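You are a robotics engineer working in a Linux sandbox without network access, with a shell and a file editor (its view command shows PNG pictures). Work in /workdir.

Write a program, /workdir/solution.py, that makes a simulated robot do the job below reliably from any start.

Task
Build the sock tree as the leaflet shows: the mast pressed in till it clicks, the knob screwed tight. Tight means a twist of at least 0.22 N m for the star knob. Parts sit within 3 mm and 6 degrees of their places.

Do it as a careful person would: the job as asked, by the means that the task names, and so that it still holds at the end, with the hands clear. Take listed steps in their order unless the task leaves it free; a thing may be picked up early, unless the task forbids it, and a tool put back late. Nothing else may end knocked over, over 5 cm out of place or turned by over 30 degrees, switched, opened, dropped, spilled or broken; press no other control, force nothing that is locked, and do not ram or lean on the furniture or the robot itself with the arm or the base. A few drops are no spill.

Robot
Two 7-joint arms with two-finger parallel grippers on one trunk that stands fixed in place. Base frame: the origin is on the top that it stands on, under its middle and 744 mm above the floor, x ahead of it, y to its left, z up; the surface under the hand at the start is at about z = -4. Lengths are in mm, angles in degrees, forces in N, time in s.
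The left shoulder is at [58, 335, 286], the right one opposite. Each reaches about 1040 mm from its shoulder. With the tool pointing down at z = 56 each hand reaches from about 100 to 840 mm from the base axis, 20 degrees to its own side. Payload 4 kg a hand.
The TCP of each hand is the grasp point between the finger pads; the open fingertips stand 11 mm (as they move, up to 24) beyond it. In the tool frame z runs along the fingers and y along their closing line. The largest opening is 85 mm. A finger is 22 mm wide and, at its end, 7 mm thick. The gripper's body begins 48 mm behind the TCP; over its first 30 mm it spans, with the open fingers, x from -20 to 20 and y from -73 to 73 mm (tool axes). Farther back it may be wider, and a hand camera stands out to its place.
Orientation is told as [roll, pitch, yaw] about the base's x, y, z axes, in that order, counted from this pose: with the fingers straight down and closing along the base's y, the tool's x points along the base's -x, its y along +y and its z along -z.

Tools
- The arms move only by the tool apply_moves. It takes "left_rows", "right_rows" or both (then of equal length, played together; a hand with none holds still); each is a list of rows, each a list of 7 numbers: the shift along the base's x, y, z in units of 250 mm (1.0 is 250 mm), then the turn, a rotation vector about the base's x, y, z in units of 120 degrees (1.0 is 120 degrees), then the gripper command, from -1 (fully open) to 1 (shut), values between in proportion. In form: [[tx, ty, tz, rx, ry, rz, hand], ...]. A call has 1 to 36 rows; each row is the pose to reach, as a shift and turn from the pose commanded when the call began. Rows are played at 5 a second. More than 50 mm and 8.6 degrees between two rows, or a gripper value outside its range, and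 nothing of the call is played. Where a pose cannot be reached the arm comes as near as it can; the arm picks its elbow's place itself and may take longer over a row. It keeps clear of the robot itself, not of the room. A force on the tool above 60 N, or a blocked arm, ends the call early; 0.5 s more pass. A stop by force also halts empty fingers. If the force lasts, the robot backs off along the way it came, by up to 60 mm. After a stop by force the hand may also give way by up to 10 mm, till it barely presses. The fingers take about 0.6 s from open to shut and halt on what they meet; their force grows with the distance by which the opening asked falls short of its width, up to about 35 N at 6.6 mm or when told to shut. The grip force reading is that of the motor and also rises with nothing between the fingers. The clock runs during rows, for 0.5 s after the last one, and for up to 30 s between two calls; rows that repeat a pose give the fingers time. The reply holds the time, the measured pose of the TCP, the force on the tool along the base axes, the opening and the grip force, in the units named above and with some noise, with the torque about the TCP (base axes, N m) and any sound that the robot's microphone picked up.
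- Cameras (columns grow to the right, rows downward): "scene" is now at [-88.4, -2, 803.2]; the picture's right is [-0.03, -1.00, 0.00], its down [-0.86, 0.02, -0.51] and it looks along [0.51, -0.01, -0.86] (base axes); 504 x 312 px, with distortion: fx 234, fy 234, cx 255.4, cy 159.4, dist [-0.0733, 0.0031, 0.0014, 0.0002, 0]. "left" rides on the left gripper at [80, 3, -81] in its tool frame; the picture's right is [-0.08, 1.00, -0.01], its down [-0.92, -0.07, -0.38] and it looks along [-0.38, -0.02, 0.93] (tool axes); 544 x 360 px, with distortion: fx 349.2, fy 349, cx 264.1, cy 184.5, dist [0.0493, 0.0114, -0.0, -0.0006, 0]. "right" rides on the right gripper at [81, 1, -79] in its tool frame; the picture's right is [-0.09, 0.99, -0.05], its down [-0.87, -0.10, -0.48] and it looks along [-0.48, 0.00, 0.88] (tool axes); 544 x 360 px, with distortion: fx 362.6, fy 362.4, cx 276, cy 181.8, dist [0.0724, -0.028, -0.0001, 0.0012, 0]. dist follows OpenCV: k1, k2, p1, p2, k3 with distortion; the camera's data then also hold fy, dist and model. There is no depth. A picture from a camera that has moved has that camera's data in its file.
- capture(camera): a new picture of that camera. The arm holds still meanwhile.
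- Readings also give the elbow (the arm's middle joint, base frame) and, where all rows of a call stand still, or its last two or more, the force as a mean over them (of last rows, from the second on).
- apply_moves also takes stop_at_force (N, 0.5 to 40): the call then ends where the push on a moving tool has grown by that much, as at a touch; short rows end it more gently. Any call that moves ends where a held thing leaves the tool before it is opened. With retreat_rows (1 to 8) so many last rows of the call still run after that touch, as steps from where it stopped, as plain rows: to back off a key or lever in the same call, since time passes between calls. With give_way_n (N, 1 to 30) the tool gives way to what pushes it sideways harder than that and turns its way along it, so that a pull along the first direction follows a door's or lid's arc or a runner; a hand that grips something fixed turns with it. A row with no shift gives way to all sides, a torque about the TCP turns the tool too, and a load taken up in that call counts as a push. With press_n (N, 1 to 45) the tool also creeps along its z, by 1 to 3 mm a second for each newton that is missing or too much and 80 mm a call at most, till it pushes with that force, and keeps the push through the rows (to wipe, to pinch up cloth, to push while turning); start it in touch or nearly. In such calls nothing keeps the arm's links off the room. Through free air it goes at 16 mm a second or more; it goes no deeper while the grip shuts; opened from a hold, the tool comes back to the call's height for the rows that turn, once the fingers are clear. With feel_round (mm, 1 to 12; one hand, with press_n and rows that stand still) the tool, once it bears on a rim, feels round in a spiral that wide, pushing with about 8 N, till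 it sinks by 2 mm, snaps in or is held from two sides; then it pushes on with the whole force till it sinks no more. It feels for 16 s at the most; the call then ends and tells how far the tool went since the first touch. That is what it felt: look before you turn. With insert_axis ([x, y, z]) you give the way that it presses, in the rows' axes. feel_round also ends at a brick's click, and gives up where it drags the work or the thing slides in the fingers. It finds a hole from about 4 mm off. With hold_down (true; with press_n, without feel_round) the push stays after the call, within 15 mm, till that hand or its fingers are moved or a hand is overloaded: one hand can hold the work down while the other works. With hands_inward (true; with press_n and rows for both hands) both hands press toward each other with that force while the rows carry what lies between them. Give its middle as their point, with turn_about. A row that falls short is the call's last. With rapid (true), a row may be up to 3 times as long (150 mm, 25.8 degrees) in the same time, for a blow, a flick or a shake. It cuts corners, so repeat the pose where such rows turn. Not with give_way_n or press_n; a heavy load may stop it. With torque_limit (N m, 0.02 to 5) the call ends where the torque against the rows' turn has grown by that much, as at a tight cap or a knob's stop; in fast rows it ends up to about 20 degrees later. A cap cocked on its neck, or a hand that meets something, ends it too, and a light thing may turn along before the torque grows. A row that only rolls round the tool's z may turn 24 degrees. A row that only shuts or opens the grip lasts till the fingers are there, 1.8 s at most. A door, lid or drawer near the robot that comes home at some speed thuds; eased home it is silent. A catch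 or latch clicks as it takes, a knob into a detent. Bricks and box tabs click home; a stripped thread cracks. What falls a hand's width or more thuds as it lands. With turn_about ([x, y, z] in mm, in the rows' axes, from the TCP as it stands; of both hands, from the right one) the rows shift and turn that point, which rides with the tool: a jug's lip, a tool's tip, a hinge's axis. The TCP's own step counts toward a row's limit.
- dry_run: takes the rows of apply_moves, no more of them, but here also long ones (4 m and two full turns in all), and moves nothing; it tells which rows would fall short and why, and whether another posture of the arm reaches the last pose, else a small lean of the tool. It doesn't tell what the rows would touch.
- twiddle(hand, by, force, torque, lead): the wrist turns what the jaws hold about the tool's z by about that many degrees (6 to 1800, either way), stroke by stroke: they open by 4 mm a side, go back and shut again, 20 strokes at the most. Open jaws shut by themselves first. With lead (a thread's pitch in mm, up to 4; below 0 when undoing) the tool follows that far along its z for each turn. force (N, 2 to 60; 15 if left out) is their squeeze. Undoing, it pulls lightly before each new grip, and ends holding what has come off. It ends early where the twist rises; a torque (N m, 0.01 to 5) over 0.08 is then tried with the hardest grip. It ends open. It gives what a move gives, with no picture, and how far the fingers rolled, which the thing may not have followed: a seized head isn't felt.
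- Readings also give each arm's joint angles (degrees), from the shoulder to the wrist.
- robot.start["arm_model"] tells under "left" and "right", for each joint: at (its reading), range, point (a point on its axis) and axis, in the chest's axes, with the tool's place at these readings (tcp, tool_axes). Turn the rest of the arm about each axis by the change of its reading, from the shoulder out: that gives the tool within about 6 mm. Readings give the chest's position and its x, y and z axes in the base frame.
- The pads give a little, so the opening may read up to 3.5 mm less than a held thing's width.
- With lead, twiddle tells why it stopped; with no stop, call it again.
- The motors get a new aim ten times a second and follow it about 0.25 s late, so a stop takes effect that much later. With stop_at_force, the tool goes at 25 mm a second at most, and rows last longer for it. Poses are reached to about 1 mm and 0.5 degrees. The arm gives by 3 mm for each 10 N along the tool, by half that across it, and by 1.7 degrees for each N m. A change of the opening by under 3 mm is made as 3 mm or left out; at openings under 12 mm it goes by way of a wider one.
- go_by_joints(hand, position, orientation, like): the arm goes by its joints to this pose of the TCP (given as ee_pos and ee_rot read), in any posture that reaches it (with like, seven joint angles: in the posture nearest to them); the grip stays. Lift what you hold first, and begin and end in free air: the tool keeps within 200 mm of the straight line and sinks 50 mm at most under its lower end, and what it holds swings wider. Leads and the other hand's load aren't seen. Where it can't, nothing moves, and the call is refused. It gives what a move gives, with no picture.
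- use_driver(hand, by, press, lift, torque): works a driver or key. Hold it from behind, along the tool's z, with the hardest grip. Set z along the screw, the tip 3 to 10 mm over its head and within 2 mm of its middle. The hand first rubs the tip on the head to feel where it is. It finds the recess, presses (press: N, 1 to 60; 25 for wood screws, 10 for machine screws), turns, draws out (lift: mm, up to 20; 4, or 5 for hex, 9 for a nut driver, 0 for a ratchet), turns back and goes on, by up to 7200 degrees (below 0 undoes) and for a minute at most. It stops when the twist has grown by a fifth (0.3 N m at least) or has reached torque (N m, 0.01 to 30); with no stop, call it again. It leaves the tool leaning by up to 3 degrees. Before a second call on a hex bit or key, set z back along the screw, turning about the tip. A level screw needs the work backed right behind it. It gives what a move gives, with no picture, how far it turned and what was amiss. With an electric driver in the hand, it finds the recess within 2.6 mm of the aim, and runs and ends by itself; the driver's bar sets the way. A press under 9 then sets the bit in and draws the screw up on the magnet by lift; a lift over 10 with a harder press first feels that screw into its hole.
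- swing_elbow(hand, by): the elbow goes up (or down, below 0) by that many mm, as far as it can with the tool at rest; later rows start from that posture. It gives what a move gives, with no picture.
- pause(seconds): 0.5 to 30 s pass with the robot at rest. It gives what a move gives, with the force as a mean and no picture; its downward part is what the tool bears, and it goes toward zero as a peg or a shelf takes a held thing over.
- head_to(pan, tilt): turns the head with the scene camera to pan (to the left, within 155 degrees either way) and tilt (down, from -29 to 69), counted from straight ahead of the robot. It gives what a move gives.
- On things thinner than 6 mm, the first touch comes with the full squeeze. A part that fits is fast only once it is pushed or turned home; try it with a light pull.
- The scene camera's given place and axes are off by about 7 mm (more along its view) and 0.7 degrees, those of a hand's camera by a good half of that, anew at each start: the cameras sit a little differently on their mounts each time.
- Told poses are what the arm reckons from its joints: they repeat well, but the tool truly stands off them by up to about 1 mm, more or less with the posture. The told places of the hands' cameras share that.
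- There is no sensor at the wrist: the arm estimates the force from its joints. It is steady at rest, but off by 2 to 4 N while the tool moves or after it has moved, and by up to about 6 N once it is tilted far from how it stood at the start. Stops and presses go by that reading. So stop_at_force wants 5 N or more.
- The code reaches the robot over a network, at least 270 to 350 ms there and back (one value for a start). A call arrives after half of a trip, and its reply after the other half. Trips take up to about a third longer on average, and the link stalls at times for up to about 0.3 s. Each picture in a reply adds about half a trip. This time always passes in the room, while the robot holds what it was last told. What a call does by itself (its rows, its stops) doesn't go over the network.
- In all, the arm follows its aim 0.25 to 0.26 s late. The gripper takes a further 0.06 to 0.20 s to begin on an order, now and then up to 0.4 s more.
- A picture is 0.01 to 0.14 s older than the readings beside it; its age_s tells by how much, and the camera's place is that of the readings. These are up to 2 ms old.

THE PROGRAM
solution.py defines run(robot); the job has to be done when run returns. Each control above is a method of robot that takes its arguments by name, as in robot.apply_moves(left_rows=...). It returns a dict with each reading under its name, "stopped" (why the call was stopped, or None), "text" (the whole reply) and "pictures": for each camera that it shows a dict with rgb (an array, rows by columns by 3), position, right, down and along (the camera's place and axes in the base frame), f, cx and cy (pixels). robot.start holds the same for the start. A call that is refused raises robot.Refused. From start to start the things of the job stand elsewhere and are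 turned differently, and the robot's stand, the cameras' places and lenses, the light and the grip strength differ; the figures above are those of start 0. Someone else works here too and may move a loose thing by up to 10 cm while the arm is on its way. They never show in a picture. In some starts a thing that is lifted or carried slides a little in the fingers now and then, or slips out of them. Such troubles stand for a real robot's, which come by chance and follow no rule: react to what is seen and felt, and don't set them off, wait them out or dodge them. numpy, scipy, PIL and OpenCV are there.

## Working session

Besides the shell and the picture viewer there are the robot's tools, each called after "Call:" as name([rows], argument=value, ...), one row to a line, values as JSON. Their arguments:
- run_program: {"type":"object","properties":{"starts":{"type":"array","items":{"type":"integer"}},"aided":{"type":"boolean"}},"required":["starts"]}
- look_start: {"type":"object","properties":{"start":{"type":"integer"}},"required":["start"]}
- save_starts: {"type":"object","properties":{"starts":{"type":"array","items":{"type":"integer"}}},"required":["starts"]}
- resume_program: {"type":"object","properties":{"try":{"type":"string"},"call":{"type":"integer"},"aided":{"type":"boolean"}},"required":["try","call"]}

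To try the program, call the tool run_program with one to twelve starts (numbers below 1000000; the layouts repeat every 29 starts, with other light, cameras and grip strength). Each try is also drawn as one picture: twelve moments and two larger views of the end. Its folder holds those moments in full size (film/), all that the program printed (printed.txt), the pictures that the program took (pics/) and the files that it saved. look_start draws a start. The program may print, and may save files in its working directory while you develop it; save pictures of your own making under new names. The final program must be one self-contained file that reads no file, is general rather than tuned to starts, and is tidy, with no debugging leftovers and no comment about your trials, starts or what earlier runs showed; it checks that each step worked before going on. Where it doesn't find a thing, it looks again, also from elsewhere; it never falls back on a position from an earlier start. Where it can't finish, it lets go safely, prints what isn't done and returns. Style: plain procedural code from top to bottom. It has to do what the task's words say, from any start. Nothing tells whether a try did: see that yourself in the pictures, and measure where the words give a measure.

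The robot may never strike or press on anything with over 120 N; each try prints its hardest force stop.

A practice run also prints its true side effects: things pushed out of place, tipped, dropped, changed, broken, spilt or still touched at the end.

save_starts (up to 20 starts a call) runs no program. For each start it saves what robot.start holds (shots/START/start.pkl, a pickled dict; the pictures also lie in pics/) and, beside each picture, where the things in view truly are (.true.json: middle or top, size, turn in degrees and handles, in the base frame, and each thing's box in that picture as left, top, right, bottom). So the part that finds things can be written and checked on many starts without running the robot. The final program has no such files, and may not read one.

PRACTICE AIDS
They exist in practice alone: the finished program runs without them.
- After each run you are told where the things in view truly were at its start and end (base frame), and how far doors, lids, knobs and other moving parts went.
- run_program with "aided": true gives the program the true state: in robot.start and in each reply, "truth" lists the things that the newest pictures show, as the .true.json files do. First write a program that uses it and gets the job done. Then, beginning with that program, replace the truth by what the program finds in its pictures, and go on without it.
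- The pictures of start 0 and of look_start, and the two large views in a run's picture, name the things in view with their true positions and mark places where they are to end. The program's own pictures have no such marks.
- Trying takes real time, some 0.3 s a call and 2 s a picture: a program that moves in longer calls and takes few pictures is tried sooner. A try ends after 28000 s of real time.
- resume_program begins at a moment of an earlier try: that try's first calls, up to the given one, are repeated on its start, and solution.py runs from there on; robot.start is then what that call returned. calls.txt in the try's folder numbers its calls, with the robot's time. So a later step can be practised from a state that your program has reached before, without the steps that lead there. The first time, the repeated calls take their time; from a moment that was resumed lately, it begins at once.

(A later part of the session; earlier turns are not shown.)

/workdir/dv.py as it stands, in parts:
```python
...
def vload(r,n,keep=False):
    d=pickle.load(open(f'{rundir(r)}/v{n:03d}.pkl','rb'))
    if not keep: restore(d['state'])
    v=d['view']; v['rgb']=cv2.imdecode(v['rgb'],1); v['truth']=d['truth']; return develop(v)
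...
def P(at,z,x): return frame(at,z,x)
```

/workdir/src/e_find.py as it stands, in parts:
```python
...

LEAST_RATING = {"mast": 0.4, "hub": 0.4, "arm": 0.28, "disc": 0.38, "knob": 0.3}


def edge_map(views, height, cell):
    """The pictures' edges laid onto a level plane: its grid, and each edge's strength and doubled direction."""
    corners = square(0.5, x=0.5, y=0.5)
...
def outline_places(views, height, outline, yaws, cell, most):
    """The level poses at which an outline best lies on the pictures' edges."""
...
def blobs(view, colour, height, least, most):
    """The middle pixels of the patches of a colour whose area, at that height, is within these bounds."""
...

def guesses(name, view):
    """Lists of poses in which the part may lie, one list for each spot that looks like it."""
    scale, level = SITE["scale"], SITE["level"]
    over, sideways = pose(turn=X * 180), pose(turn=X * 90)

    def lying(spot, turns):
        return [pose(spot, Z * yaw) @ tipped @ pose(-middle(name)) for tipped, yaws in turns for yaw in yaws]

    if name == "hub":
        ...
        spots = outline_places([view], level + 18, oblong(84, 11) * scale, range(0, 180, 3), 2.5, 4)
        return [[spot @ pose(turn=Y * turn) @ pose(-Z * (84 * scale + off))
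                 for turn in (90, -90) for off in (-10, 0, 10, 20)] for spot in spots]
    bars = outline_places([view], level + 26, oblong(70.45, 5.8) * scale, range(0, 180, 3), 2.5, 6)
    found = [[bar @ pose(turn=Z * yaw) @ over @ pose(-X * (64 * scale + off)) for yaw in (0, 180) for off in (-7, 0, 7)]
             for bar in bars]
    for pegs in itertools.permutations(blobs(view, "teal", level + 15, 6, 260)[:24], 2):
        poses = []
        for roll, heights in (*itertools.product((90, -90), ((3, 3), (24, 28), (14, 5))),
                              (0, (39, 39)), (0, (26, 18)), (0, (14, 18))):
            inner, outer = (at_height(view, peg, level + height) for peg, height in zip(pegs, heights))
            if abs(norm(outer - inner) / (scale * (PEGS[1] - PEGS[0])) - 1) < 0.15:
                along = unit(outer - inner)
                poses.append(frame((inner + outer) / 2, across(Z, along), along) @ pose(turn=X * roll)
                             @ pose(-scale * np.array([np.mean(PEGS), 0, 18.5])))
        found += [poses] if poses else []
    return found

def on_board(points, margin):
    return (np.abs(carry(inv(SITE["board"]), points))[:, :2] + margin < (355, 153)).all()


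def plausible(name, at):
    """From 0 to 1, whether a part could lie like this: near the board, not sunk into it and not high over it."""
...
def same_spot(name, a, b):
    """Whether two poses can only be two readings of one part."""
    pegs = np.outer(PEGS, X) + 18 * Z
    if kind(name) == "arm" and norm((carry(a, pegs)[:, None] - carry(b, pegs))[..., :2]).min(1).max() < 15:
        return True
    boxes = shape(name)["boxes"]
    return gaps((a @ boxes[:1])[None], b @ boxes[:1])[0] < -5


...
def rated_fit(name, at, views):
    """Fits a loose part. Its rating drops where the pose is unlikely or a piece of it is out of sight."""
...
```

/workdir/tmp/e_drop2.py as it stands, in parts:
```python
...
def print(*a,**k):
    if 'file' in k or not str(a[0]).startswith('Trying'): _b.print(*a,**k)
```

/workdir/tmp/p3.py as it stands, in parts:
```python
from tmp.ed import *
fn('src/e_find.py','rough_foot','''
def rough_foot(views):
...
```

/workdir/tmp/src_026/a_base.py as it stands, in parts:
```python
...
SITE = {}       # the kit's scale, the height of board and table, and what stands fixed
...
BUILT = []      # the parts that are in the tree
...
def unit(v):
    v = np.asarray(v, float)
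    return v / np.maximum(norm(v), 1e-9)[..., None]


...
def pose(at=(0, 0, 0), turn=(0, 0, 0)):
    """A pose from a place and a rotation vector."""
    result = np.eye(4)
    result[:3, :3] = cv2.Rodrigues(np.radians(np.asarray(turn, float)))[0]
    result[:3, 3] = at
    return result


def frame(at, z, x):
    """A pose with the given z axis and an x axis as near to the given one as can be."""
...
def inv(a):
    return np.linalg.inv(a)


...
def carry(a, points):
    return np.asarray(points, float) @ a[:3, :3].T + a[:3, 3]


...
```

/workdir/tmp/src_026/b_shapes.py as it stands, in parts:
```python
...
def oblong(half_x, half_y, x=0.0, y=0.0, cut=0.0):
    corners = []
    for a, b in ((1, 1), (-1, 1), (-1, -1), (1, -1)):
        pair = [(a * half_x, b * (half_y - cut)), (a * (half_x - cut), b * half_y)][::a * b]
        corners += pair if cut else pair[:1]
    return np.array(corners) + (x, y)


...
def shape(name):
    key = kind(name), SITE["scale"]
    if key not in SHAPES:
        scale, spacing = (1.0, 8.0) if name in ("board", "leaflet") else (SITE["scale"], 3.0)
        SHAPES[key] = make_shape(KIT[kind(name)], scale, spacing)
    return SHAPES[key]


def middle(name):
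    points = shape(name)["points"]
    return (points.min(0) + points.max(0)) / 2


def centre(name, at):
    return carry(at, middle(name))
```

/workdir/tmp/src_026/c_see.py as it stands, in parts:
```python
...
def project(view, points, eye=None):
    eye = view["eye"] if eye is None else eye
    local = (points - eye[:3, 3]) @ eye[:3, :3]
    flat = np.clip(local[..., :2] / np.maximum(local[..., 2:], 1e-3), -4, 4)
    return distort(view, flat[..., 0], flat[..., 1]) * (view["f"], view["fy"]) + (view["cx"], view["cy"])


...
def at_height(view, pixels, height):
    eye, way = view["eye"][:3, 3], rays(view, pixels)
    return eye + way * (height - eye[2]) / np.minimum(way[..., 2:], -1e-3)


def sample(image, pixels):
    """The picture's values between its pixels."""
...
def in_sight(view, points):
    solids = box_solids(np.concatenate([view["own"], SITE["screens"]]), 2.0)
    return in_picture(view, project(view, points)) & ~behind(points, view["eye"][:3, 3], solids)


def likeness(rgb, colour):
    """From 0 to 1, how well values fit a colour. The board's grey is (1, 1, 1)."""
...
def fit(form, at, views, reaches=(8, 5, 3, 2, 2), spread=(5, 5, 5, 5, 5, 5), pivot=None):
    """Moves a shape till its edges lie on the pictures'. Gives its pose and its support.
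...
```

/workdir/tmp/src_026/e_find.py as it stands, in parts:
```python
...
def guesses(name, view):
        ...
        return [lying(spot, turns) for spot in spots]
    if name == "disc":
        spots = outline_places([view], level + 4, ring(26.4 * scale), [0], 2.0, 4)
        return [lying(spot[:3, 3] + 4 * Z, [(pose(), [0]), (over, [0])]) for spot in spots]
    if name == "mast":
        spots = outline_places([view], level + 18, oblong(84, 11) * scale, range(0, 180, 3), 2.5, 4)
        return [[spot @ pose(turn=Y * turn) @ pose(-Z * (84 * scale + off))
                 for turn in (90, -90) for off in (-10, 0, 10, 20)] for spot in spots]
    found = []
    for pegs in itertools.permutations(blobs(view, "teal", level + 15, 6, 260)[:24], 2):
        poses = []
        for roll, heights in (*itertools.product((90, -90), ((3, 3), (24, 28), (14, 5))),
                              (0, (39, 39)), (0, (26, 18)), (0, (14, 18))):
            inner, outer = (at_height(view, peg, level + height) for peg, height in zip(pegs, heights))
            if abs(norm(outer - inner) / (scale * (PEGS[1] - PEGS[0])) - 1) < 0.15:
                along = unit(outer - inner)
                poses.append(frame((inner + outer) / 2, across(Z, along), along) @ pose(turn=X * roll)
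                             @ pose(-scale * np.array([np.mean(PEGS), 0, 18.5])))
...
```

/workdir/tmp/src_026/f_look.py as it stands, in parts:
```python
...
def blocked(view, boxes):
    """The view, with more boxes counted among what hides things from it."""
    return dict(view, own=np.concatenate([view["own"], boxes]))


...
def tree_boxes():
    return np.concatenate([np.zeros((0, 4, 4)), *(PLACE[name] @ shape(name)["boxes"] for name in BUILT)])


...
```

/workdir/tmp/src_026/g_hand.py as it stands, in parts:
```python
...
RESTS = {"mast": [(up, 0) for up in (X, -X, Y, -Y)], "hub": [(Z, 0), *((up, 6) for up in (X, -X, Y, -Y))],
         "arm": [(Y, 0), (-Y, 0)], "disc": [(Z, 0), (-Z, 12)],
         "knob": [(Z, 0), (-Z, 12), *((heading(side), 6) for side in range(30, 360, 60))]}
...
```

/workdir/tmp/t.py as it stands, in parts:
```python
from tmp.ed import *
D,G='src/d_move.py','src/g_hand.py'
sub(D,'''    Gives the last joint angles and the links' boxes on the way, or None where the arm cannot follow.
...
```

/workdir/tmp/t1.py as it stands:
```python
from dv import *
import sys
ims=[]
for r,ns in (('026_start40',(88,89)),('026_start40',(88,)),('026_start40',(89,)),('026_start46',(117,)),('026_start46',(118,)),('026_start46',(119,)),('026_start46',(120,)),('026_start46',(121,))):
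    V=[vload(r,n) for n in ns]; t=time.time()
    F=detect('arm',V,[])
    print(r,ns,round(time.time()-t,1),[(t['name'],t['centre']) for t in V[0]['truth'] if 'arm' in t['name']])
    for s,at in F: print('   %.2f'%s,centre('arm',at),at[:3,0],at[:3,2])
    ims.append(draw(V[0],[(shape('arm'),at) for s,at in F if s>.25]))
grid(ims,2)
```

View /workdir/tmp/a.png

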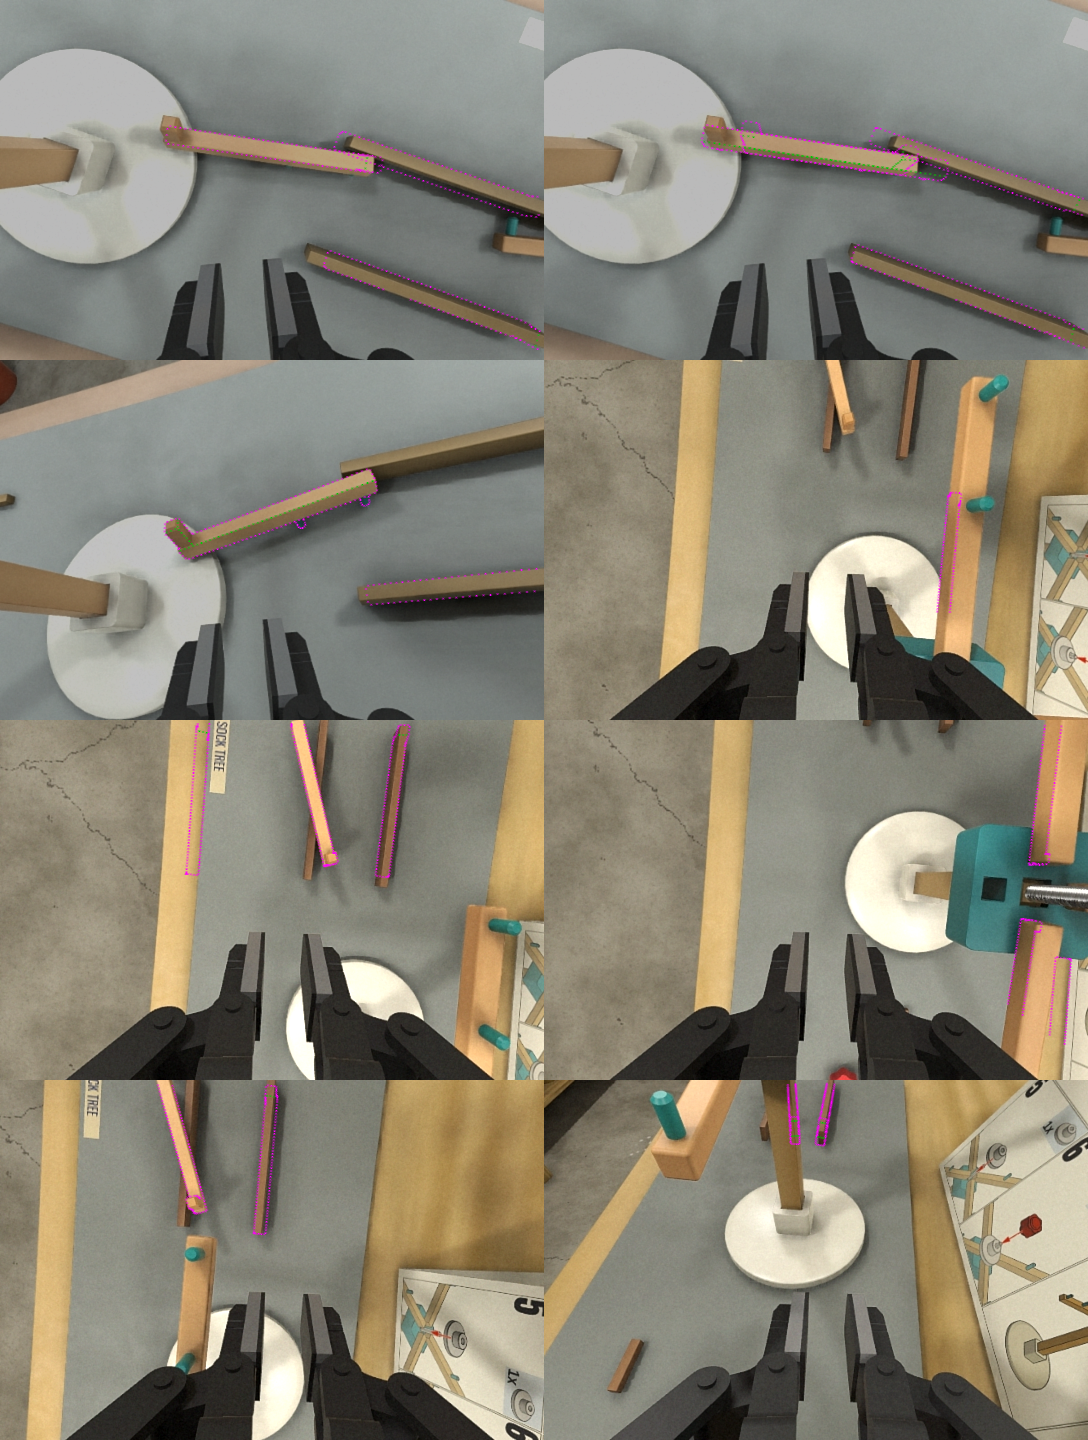

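```bash
cd /workdir && cp tmp/src_026/e_find.py src/ && cat > tmp/p1.py <<'E'
from tmp.ed import *
sub('src/e_find.py','''def guesses(name, view):''','''def bare_bars(view, pegs):
    """Where wooden bars lie on the board with none of these pegs beside them, other than the rack's and the tree's."""
    height, bars = SITE["level"] + 26, []
    known = blocked(view, np.concatenate([tree_boxes(), SITE["fixed"]["board"][1:]]))
    for bar in outline_places([view], height, oblong(70.45, 5.8) * SITE["scale"], range(0, 180, 3), 2.5, 8):
        pixels = project(view, carry(bar, np.outer(range(-60, 61, 5), X)))
        wood = likeness(sample(view["image"], pixels), "wood") * in_sight(known, at_height(view, pixels, height - 23))
        pegged = (np.abs(carry(inv(bar), at_height(view, pegs, height))) < (80, 25, 1)).all(1).sum() > 1
        if wood.mean() > 0.35 and not pegged and on_board(bar[None, :3, 3], 10):
            bars.append(bar)
    return bars


def guesses(name, view):''')
sub('src/e_find.py','''    found = []
    for pegs in itertools.permutations(blobs(view, "teal", level + 15, 6, 260)[:24], 2):''','''    teal = blobs(view, "teal", level + 15, 6, 260)[:24]
    found = [[bar @ pose(turn=Z * yaw) @ pose(turn=X * roll) @ pose(-X * (64 * scale + off))
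              for roll in (160, 180, 200) for off in (-8, 0, 8)]
             for bar in (bare_bars(view, teal) if "mast" in BUILT else ()) for yaw in (0, 180)]
    for pegs in itertools.permutations(teal, 2):''')
sub('src/e_find.py','''(0, (39, 39)), (0, (26, 18)), (0, (14, 18))):''','''(0, (39, 39)), (0, (26, 18)), (0, (14, 18)), (180, (5, 5)), (180, (14, 14))):''')
E
./py tmp/p1.py; ./py tmp/t1.py
```

```text
026_start40 (88, 89) 2.2 [('drying arm', [600.0, -76.0, 30.0]), ('drying arm', [521.0, 101.0, 199.0]), ('drying arm', [458.0, 11.0, 199.0]), ('drying arm', [646.0, -299.0, 13.0])]
   0.60 [600.1 -76.5  30. ] [ 0.4 -0.9 -0. ] [-0.3 -0.1 -0.9]
026_start40 (88,) 1.5 [('drying arm', [600.0, -76.0, 30.0]), ('drying arm', [521.0, 101.0, 199.0]), ('drying arm', [458.0, 11.0, 199.0]), ('drying arm', [646.0, -299.0, 13.0])]
   0.58 [600.1 -76.6  29. ] [ 0.4 -0.9 -0.1] [-0.3 -0.1 -1. ]
   0.35 [607.4 -94.9  23.6] [ 0.4 -0.9 -0. ] [-0.3 -0.1 -0.9]
   0.31 [ 612.1 -106.7   23.8] [ 0.4 -0.9 -0. ] [-0.3 -0.1 -0.9]
026_start40 (89,) 0.8 [('drying arm', [600.0, -76.0, 30.0]), ('drying arm', [521.0, 101.0, 199.0]), ('drying arm', [458.0, 11.0, 199.0]), ('drying arm', [646.0, -299.0, 13.0])]
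   0.41 [605.7 -74.8  17.8] [ 0.4 -0.9 -0. ] [-0.8 -0.3  0.4]
026_start46 (117,) 0.3 [('drying arm', [551.0, 3.0, 211.0]), ('drying arm', [607.0, -159.0, 33.0]), ('drying arm', [566.0, 169.0, 210.0]), ('drying arm', [476.0, 94.0, 207.0])]
026_start46 (118,) 1.0 [('drying arm', [551.0, 3.0, 211.0]), ('drying arm', [607.0, -159.0, 33.0]), ('drying arm', [566.0, 169.0, 210.0]), ('drying arm', [476.0, 94.0, 207.0])]
   0.57 [ 605.4 -159.3   26. ] [ 0.3 -1.   0.1] [-0.  -0.1 -1. ]
   0.48 [ 609.7 -167.2   39.3] [-0.2  1.   0.2] [-0.1  0.2 -1. ]
026_start46 (119,) 0.2 [('drying arm', [551.0, 3.0, 211.0]), ('drying arm', [607.0, -159.0, 33.0]), ('drying arm', [566.0, 169.0, 210.0]), ('drying arm', [476.0, 94.0, 207.0])]
026_start46 (120,) 0.8 [('drying arm', [551.0, 3.0, 211.0]), ('drying arm', [607.0, -159.0, 33.0]), ('drying arm', [566.0, 169.0, 210.0]), ('drying arm', [476.0, 94.0, 207.0])]
   0.46 [ 609.2 -159.8   21.5] [ 0.2 -1.  -0. ] [ 0.  0. -1.]
026_start46 (121,) 0.7 [('drying arm', [551.0, 3.0, 211.0]), ('drying arm', [607.0, -159.0, 33.0]), ('drying arm', [566.0, 169.0, 210.0]), ('drying arm', [476.0, 94.0, 207.0])]
```

View /workdir/tmp/a.png

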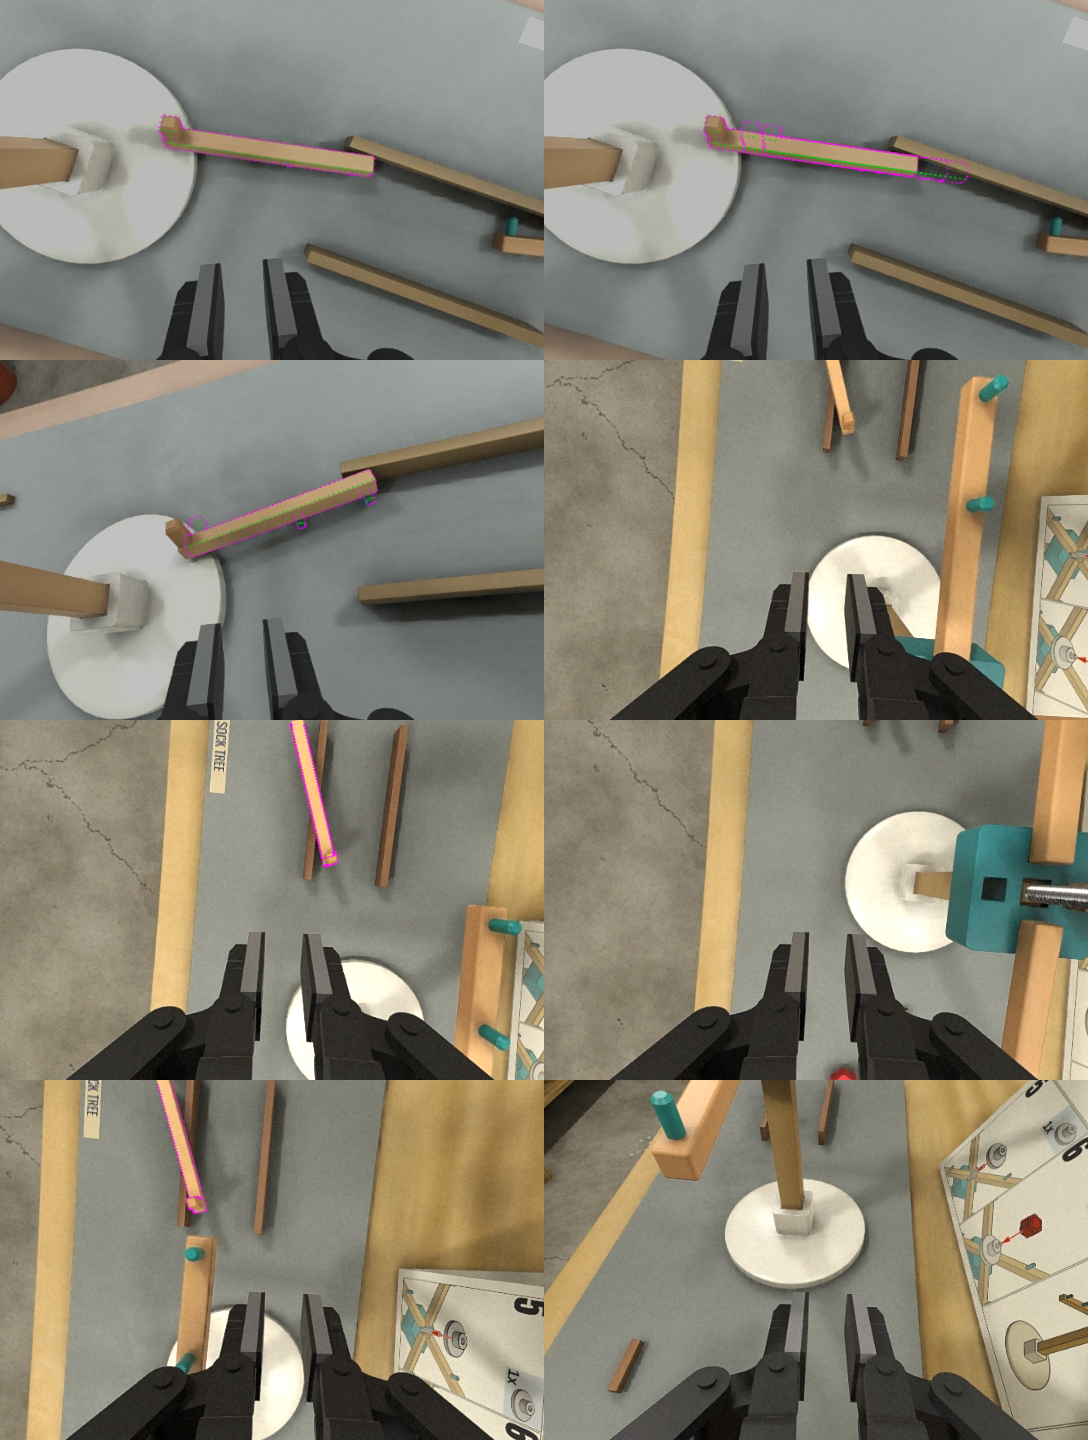

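```bash
cd /workdir && diff tmp/src_026/e_find.py src/e_find.py; cat > tmp/t2.py <<'E'
from dv import *
v=vload('026_start40',89); form=shape('arm')
print(SITE['level'],blobs(v,'teal',SITE['level']+15,6,260))
for poses in guesses('arm',v):
    print('--')
    for at in poses:
        a,s=fit(form, at, [v], (6, 4, 2), (5, 5, 3, 3, 3, 8))
        r=rated_fit('arm',a,[v])
        print(centre('arm',at),at[:3,2],'pl %.2f'%plausible('arm',at),'->',centre('arm',a),a[:3,2],'%.2f %.2f'%(s,r[0]))
E
./py tmp/t2.py
```

```text
55a56,68
> def bare_bars(view, pegs):
>     """Where wooden bars lie on the board with none of these pegs beside them, other than the rack's and the tree's."""
>     height, bars = SITE["level"] + 26, []
>     known = blocked(view, np.concatenate([tree_boxes(), SITE["fixed"]["board"][1:]]))
>     for bar in outline_places([view], height, oblong(70.45, 5.8) * SITE["scale"], range(0, 180, 3), 2.5, 8):
>         pixels = project(view, carry(bar, np.outer(range(-60, 61, 5), X)))
>         wood = likeness(sample(view["image"], pixels), "wood") * in_sight(known, at_height(view, pixels, height - 23))
>         pegged = (np.abs(carry(inv(bar), at_height(view, pegs, height))) < (80, 25, 1)).all(1).sum() > 1
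>         if wood.mean() > 0.35 and not pegged and on_board(bar[None, :3, 3], 10):
>             bars.append(bar)
>     return bars
> 
> 
78,79c91,95
<     found = []
<     for pegs in itertools.permutations(blobs(view, "teal", level + 15, 6, 260)[:24], 2):
---
>     teal = blobs(view, "teal", level + 15, 6, 260)[:24]
>     found = [[bar @ pose(turn=Z * yaw) @ pose(turn=X * roll) @ pose(-X * (64 * scale + off))
>               for roll in (160, 180, 200) for off in (-8, 0, 8)]
>              for bar in (bare_bars(view, teal) if "mast" in BUILT else ()) for yaw in (0, 180)]
>     for pegs in itertools.permutations(teal, 2):
82c98
<                               (0, (39, 39)), (0, (26, 18)), (0, (14, 18))):
---
>                               (0, (39, 39)), (0, (26, 18)), (0, (14, 18)), (180, (5, 5)), (180, (14, 14))):
7.6347605980849576 [[365.2 141.2]
 [300.5 164.2]]
--
[ 606.4 -151.3   10.6] [0.9 0.4 0. ] pl 1.00 -> [ 604.7 -152.2   10.6] [ 0.9  0.4 -0. ] 0.10 0.11
[ 599.2 -155.2   29.9] [0.9 0.4 0. ] pl 1.00 -> [ 599.  -157.8   29.5] [0.9 0.4 0. ] 0.07 0.06
[ 600.  -150.9   24.6] [1.  0.3 0. ] pl 1.00 -> [ 598.3 -151.7   24.4] [1.  0.3 0. ] 0.10 0.10
[ 634.7 -140.4   10.6] [-0.9 -0.4  0. ] pl 1.00 -> [ 634.3 -140.7   11.9] [-0.9 -0.4  0. ] 0.19 0.19
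[ 627.  -143.2   29.9] [-0.9 -0.4  0. ] pl 1.00 -> [ 627.4 -145.1   29. ] [-0.9 -0.4 -0. ] 0.18 0.18
[ 629.2 -142.7   24.6] [-1.  -0.3  0. ] pl 1.00 -> [ 628.3 -143.4   25.8] [-1.  -0.3  0. ] 0.18 0.19
[ 610.8 -151.8   21.9] [-0.1  0.2  1. ] pl 1.00 -> [ 610.3 -151.1   21.8] [-0.1  0.2  1. ] 0.04 0.07
[ 616.3 -146.2    5. ] [ 0.  -0.1  1. ] pl 0.15 -> [ 617.4 -146.9    4.7] [ 0.  -0.1  1. ] 0.08 0.01
[ 619.8 -146.2   27.8] [ 0.  0. -1.] pl 1.00 -> [ 619.5 -146.3   27.4] [-0.  0. -1.] 0.08 0.08
[ 616.3 -147.7   36.8] [ 0. -0. -1.] pl 1.00 -> [ 615.9 -148.1   36.4] [-0. -0. -1.] 0.08 0.08
--
[608.6 -72.2  10.6] [-0.9 -0.4  0. ] pl 1.00 -> [607.5 -74.6  15.8] [-0.9 -0.3  0.1] 0.32 0.37
[601.4 -76.2  29.9] [-0.9 -0.3  0. ] pl 1.00 -> [600.4 -75.3  30.2] [-0.9 -0.3 -0. ] 0.32 0.33
[603.1 -74.5  24.7] [-0.9 -0.4  0. ] pl 1.00 -> [603.6 -76.6  24.9] [-0.9 -0.4  0. ] 0.33 0.34
[580.3 -83.   10.6] [0.9 0.4 0. ] pl 1.00 -> [580.3 -82.3  11. ] [1.  0.3 0. ] 0.08 0.08
[572.7 -85.8  29.9] [0.9 0.3 0. ] pl 1.00 -> [573.2 -86.6  30. ] [1.  0.3 0. ] 0.03 0.05
[575.9 -87.8  24.7] [0.9 0.4 0. ] pl 1.00 -> [573.6 -89.   24.4] [0.9 0.4 0. ] 0.11 0.10
[583.5 -80.4  22. ] [ 0.1 -0.2  1. ] pl 1.00 -> [584.7 -81.5  22.2] [ 0.1 -0.2  1. ] 0.05 0.06
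[591.3 -80.7   5.1] [-0.   0.1  1. ] pl 0.15 -> [591.9 -79.7   4.5] [-0.   0.1  1. ] 0.08 0.01
[593.7 -78.   27.8] [-0. -0. -1.] pl 1.00 -> [593.2 -78.9  26.7] [-0. -0. -1.] 0.14 0.15
[590.2 -79.5  36.8] [ 0. -0. -1.] pl 1.00 -> [588.6 -79.4  35.9] [ 0. -0. -1.] 0.13 0.13
```

```bash
cd /workdir && cat > tmp/p2.py <<'E'
from tmp.ed import *
sub('src/e_find.py','''        for roll, heights in (*itertools.product((90, -90), ((3, 3), (24, 28), (14, 5))),
                              (0, (39, 39)), (0, (26, 18)), (0, (14, 18)), (180, (5, 5)), (180, (14, 14))):''','''        for roll, heights in ARM_LIES:''')
sub('src/e_find.py','''"knob": 0.3}
''','''"knob": 0.3}
# How a drying arm may lie: its roll about its bar, and how high its inner and outer peg then are.
ARM_LIES = [*itertools.product((90, -90), ((3, 3), (24, 28), (14, 5))),
            *itertools.product([0], ((39, 39), (26, 18), (14, 18))), *itertools.product((160, 180, 200), [(7, 7)])]
''')
sub('src/e_find.py','''b @ boxes[:1])[0] < -5''','''b @ boxes[:1])[0] < -3.5''')
sub('src/g_hand.py','''"arm": [(Y, 0), (-Y, 0)], "disc"''','''"arm": [(Y, 0), (-Y, 0), (unit(Z - 0.15 * X), 3), (unit(-Z - 0.1 * X), 3)],
         "disc"''')
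E
./py tmp/p2.py; ./py tmp/t1.py; grep -n "^RESTS" -A4 src/g_hand.py
cat > tmp/t3.py <<'E'
from dv import *
v=vload('026_start40',89); form=shape('arm')
for up,c in RESTS['arm']:
    rest = inv(frame(middle('arm'), up, np.roll(up, 1) + 0.1)); P=carry(rest,form['points']); z=P[:,2]-P[:,2].min()
    print(up,[ (k,round(z[form['piece']==k].min(),1)) for k in range(4)])
E
./py tmp/t3.py; ./lg.sh 026_start40 . | tail -40
```

```text
026_start40 (88, 89) 2.1 [('drying arm', [600.0, -76.0, 30.0]), ('drying arm', [521.0, 101.0, 199.0]), ('drying arm', [458.0, 11.0, 199.0]), ('drying arm', [646.0, -299.0, 13.0])]
   0.60 [600.1 -76.4  30. ] [ 0.4 -0.9 -0. ] [-0.3 -0.1 -0.9]
026_start40 (88,) 1.6 [('drying arm', [600.0, -76.0, 30.0]), ('drying arm', [521.0, 101.0, 199.0]), ('drying arm', [458.0, 11.0, 199.0]), ('drying arm', [646.0, -299.0, 13.0])]
   0.58 [600.1 -76.6  29. ] [ 0.4 -0.9 -0.1] [-0.3 -0.1 -1. ]
   0.35 [607.4 -94.9  23.6] [ 0.4 -0.9 -0. ] [-0.3 -0.1 -0.9]
   0.31 [ 612.1 -106.7   23.8] [ 0.4 -0.9 -0. ] [-0.3 -0.1 -0.9]
026_start40 (89,) 0.8 [('drying arm', [600.0, -76.0, 30.0]), ('drying arm', [521.0, 101.0, 199.0]), ('drying arm', [458.0, 11.0, 199.0]), ('drying arm', [646.0, -299.0, 13.0])]
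   0.65 [600.6 -76.   29. ] [ 0.4 -0.9 -0. ] [-0.3 -0.1 -0.9]
026_start46 (117,) 0.3 [('drying arm', [551.0, 3.0, 211.0]), ('drying arm', [607.0, -159.0, 33.0]), ('drying arm', [566.0, 169.0, 210.0]), ('drying arm', [476.0, 94.0, 207.0])]
026_start46 (118,) 1.0 [('drying arm', [551.0, 3.0, 211.0]), ('drying arm', [607.0, -159.0, 33.0]), ('drying arm', [566.0, 169.0, 210.0]), ('drying arm', [476.0, 94.0, 207.0])]
   0.57 [ 605.4 -159.3   26. ] [ 0.3 -1.   0.1] [-0.  -0.1 -1. ]
   0.48 [ 609.7 -167.2   39.3] [-0.2  1.   0.2] [-0.1  0.2 -1. ]
026_start46 (119,) 0.2 [('drying arm', [551.0, 3.0, 211.0]), ('drying arm', [607.0, -159.0, 33.0]), ('drying arm', [566.0, 169.0, 210.0]), ('drying arm', [476.0, 94.0, 207.0])]
026_start46 (120,) 0.8 [('drying arm', [551.0, 3.0, 211.0]), ('drying arm', [607.0, -159.0, 33.0]), ('drying arm', [566.0, 169.0, 210.0]), ('drying arm', [476.0, 94.0, 207.0])]
   0.46 [ 609.2 -159.8   21.5] [ 0.2 -1.  -0. ] [ 0.  0. -1.]
026_start46 (121,) 0.7 [('drying arm', [551.0, 3.0, 211.0]), ('drying arm', [607.0, -159.0, 33.0]), ('drying arm', [566.0, 169.0, 210.0]), ('drying arm', [476.0, 94.0, 207.0])]
235:RESTS = {"mast": [(up, 0) for up in (X, -X, Y, -Y)], "hub": [(Z, 0), *((up, 6) for up in (X, -X, Y, -Y))],
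236-         "arm": [(Y, 0), (-Y, 0), (unit(Z - 0.15 * X), 3), (unit(-Z - 0.1 * X), 3)],
237-         "disc": [(Z, 0), (-Z, 12)],
238-         "knob": [(Z, 0), (-Z, 12), *((heading(side), 6) for side in range(30, 360, 60))]}
239-
[0. 1. 0.] [(0, np.float64(0.0)), (1, np.float64(0.9)), (2, np.float64(2.9)), (3, np.float64(2.9))]
[-0. -1. -0.] [(0, np.float64(0.0)), (1, np.float64(0.9)), (2, np.float64(2.9)), (3, np.float64(2.9))]
[-0.1  0.   1. ] [(0, np.float64(0.2)), (1, np.float64(0.0)), (2, np.float64(18.1)), (3, np.float64(11.6))]
[-0.1 -0.  -1. ] [(0, np.float64(11.1)), (1, np.float64(33.8)), (2, np.float64(4.3)), (3, np.float64(0.0))]
[309 t764]  put_down(left)
[310 t770]  -> False
[313 t774]  insert(left, 0, view114)
[313 t774]   look_on(left, <[538.    6.8 201.9] z[  0   0 100] x[ 17 -99   0]>)
[315 t780]   -> True
[317 t780]   see_tree([hub], [538.    6.8 211.1], [view114, view116]) -> None 
[317 t780]      tree 0.54 d [-0.   0.2 -0.1] [-0.2]
[317 t780]   TROUBLE the arm cannot be made out in the fingers
[318 t786] build(arm)
[318 t786]  put_down(left)
[319 t792]  -> False
[322 t803]  insert(left, 1, view118)
[322 t803]   look_on(left, <[552.4  27.2 201.8] z[  0   0 100] x[99 16  0]>)
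[324 t806]   -> True
[326 t806]   see_tree([hub], [552.4  27.2 211. ], [view118, view120]) -> None 
[326 t806]      tree 0.56 d [-0.1  0.4  0.1] [1.]
[326 t806]   see_held(left, [view120, view121]) -> None 
[326 t806]      seat 0.21 d [ 0.1 -0.5 -0.2] [-0.   0.  -0.1] c [610.5  37.3 272.3] ([609.0, 40.0, 276.0], 9.0, 90)
[328 t811]   > apply_moves {'stop_at_force': 7} STOP: None  ([570.0, 31.5, 244.6], 'F', [-0.6, -0.6, -0.8], 'M', [0.25, -0.04, -0.16], 'w', 11.2)
[330 t814]   see_tree([hub], [552.4  27.2 211. ], [view118, view122]) -> None 
[330 t814]      tree 0.54 d [0.1 0.2 0.1] [0.1]
[330 t814]   TROUBLE the arm cannot be made out in the fingers
[331 t821] build(arm)
[331 t821]  put_down(left)
[332 t824]  -> False
[335 t828]  insert(left, 1, view124)
[335 t828]   look_on(left, <[552.3  27.8 201.9] z[  0   0 100] x[98 18  0]>)
[337 t832]   -> True
[339 t832]   see_tree([hub], [552.3  27.8 211.1], [view124, view126]) -> None 
[339 t832]      tree 0.55 d [ 0.1  0.2 -0.1] [-0.]
[339 t832]   see_held(left, [view126, view127]) -> None 
[339 t832]      seat 0.24 d [ 0.1  0.5 -0. ] [0.  0.2 0. ] c [610.5  39.9 273.5] ([609.0, 43.0, 277.0], 11.0, 90)
[341 t837]   > apply_moves {'stop_at_force': 7} STOP: None  ([570.9, 31.1, 244.3], 'F', [-0.4, -2.2, 0.2], 'M', [0.21, -0.05, -0.04], 'w', 11.2)
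[343 t840]   see_tree([hub], [552.3  27.8 211.1], [view124, view128]) -> None 
[343 t840]      tree 0.53 d [-0.  -0.1  0.1] [-0.]
[343 t840]   TROUBLE the arm cannot be made out in the fingers
[344 t847] put_down(left)
[345 t850] -> False
[346 t850] > apply_moves {'stop_at_force': 6} STOP: row 17 (left hand): touch ([570.9, 31.2, 218.4], 'F', [-0.3, -1.0, -1.2], 'M', [0.07, -0.17, -0.19], 'w', 11.2)
[346 t854] let_go(left)
```

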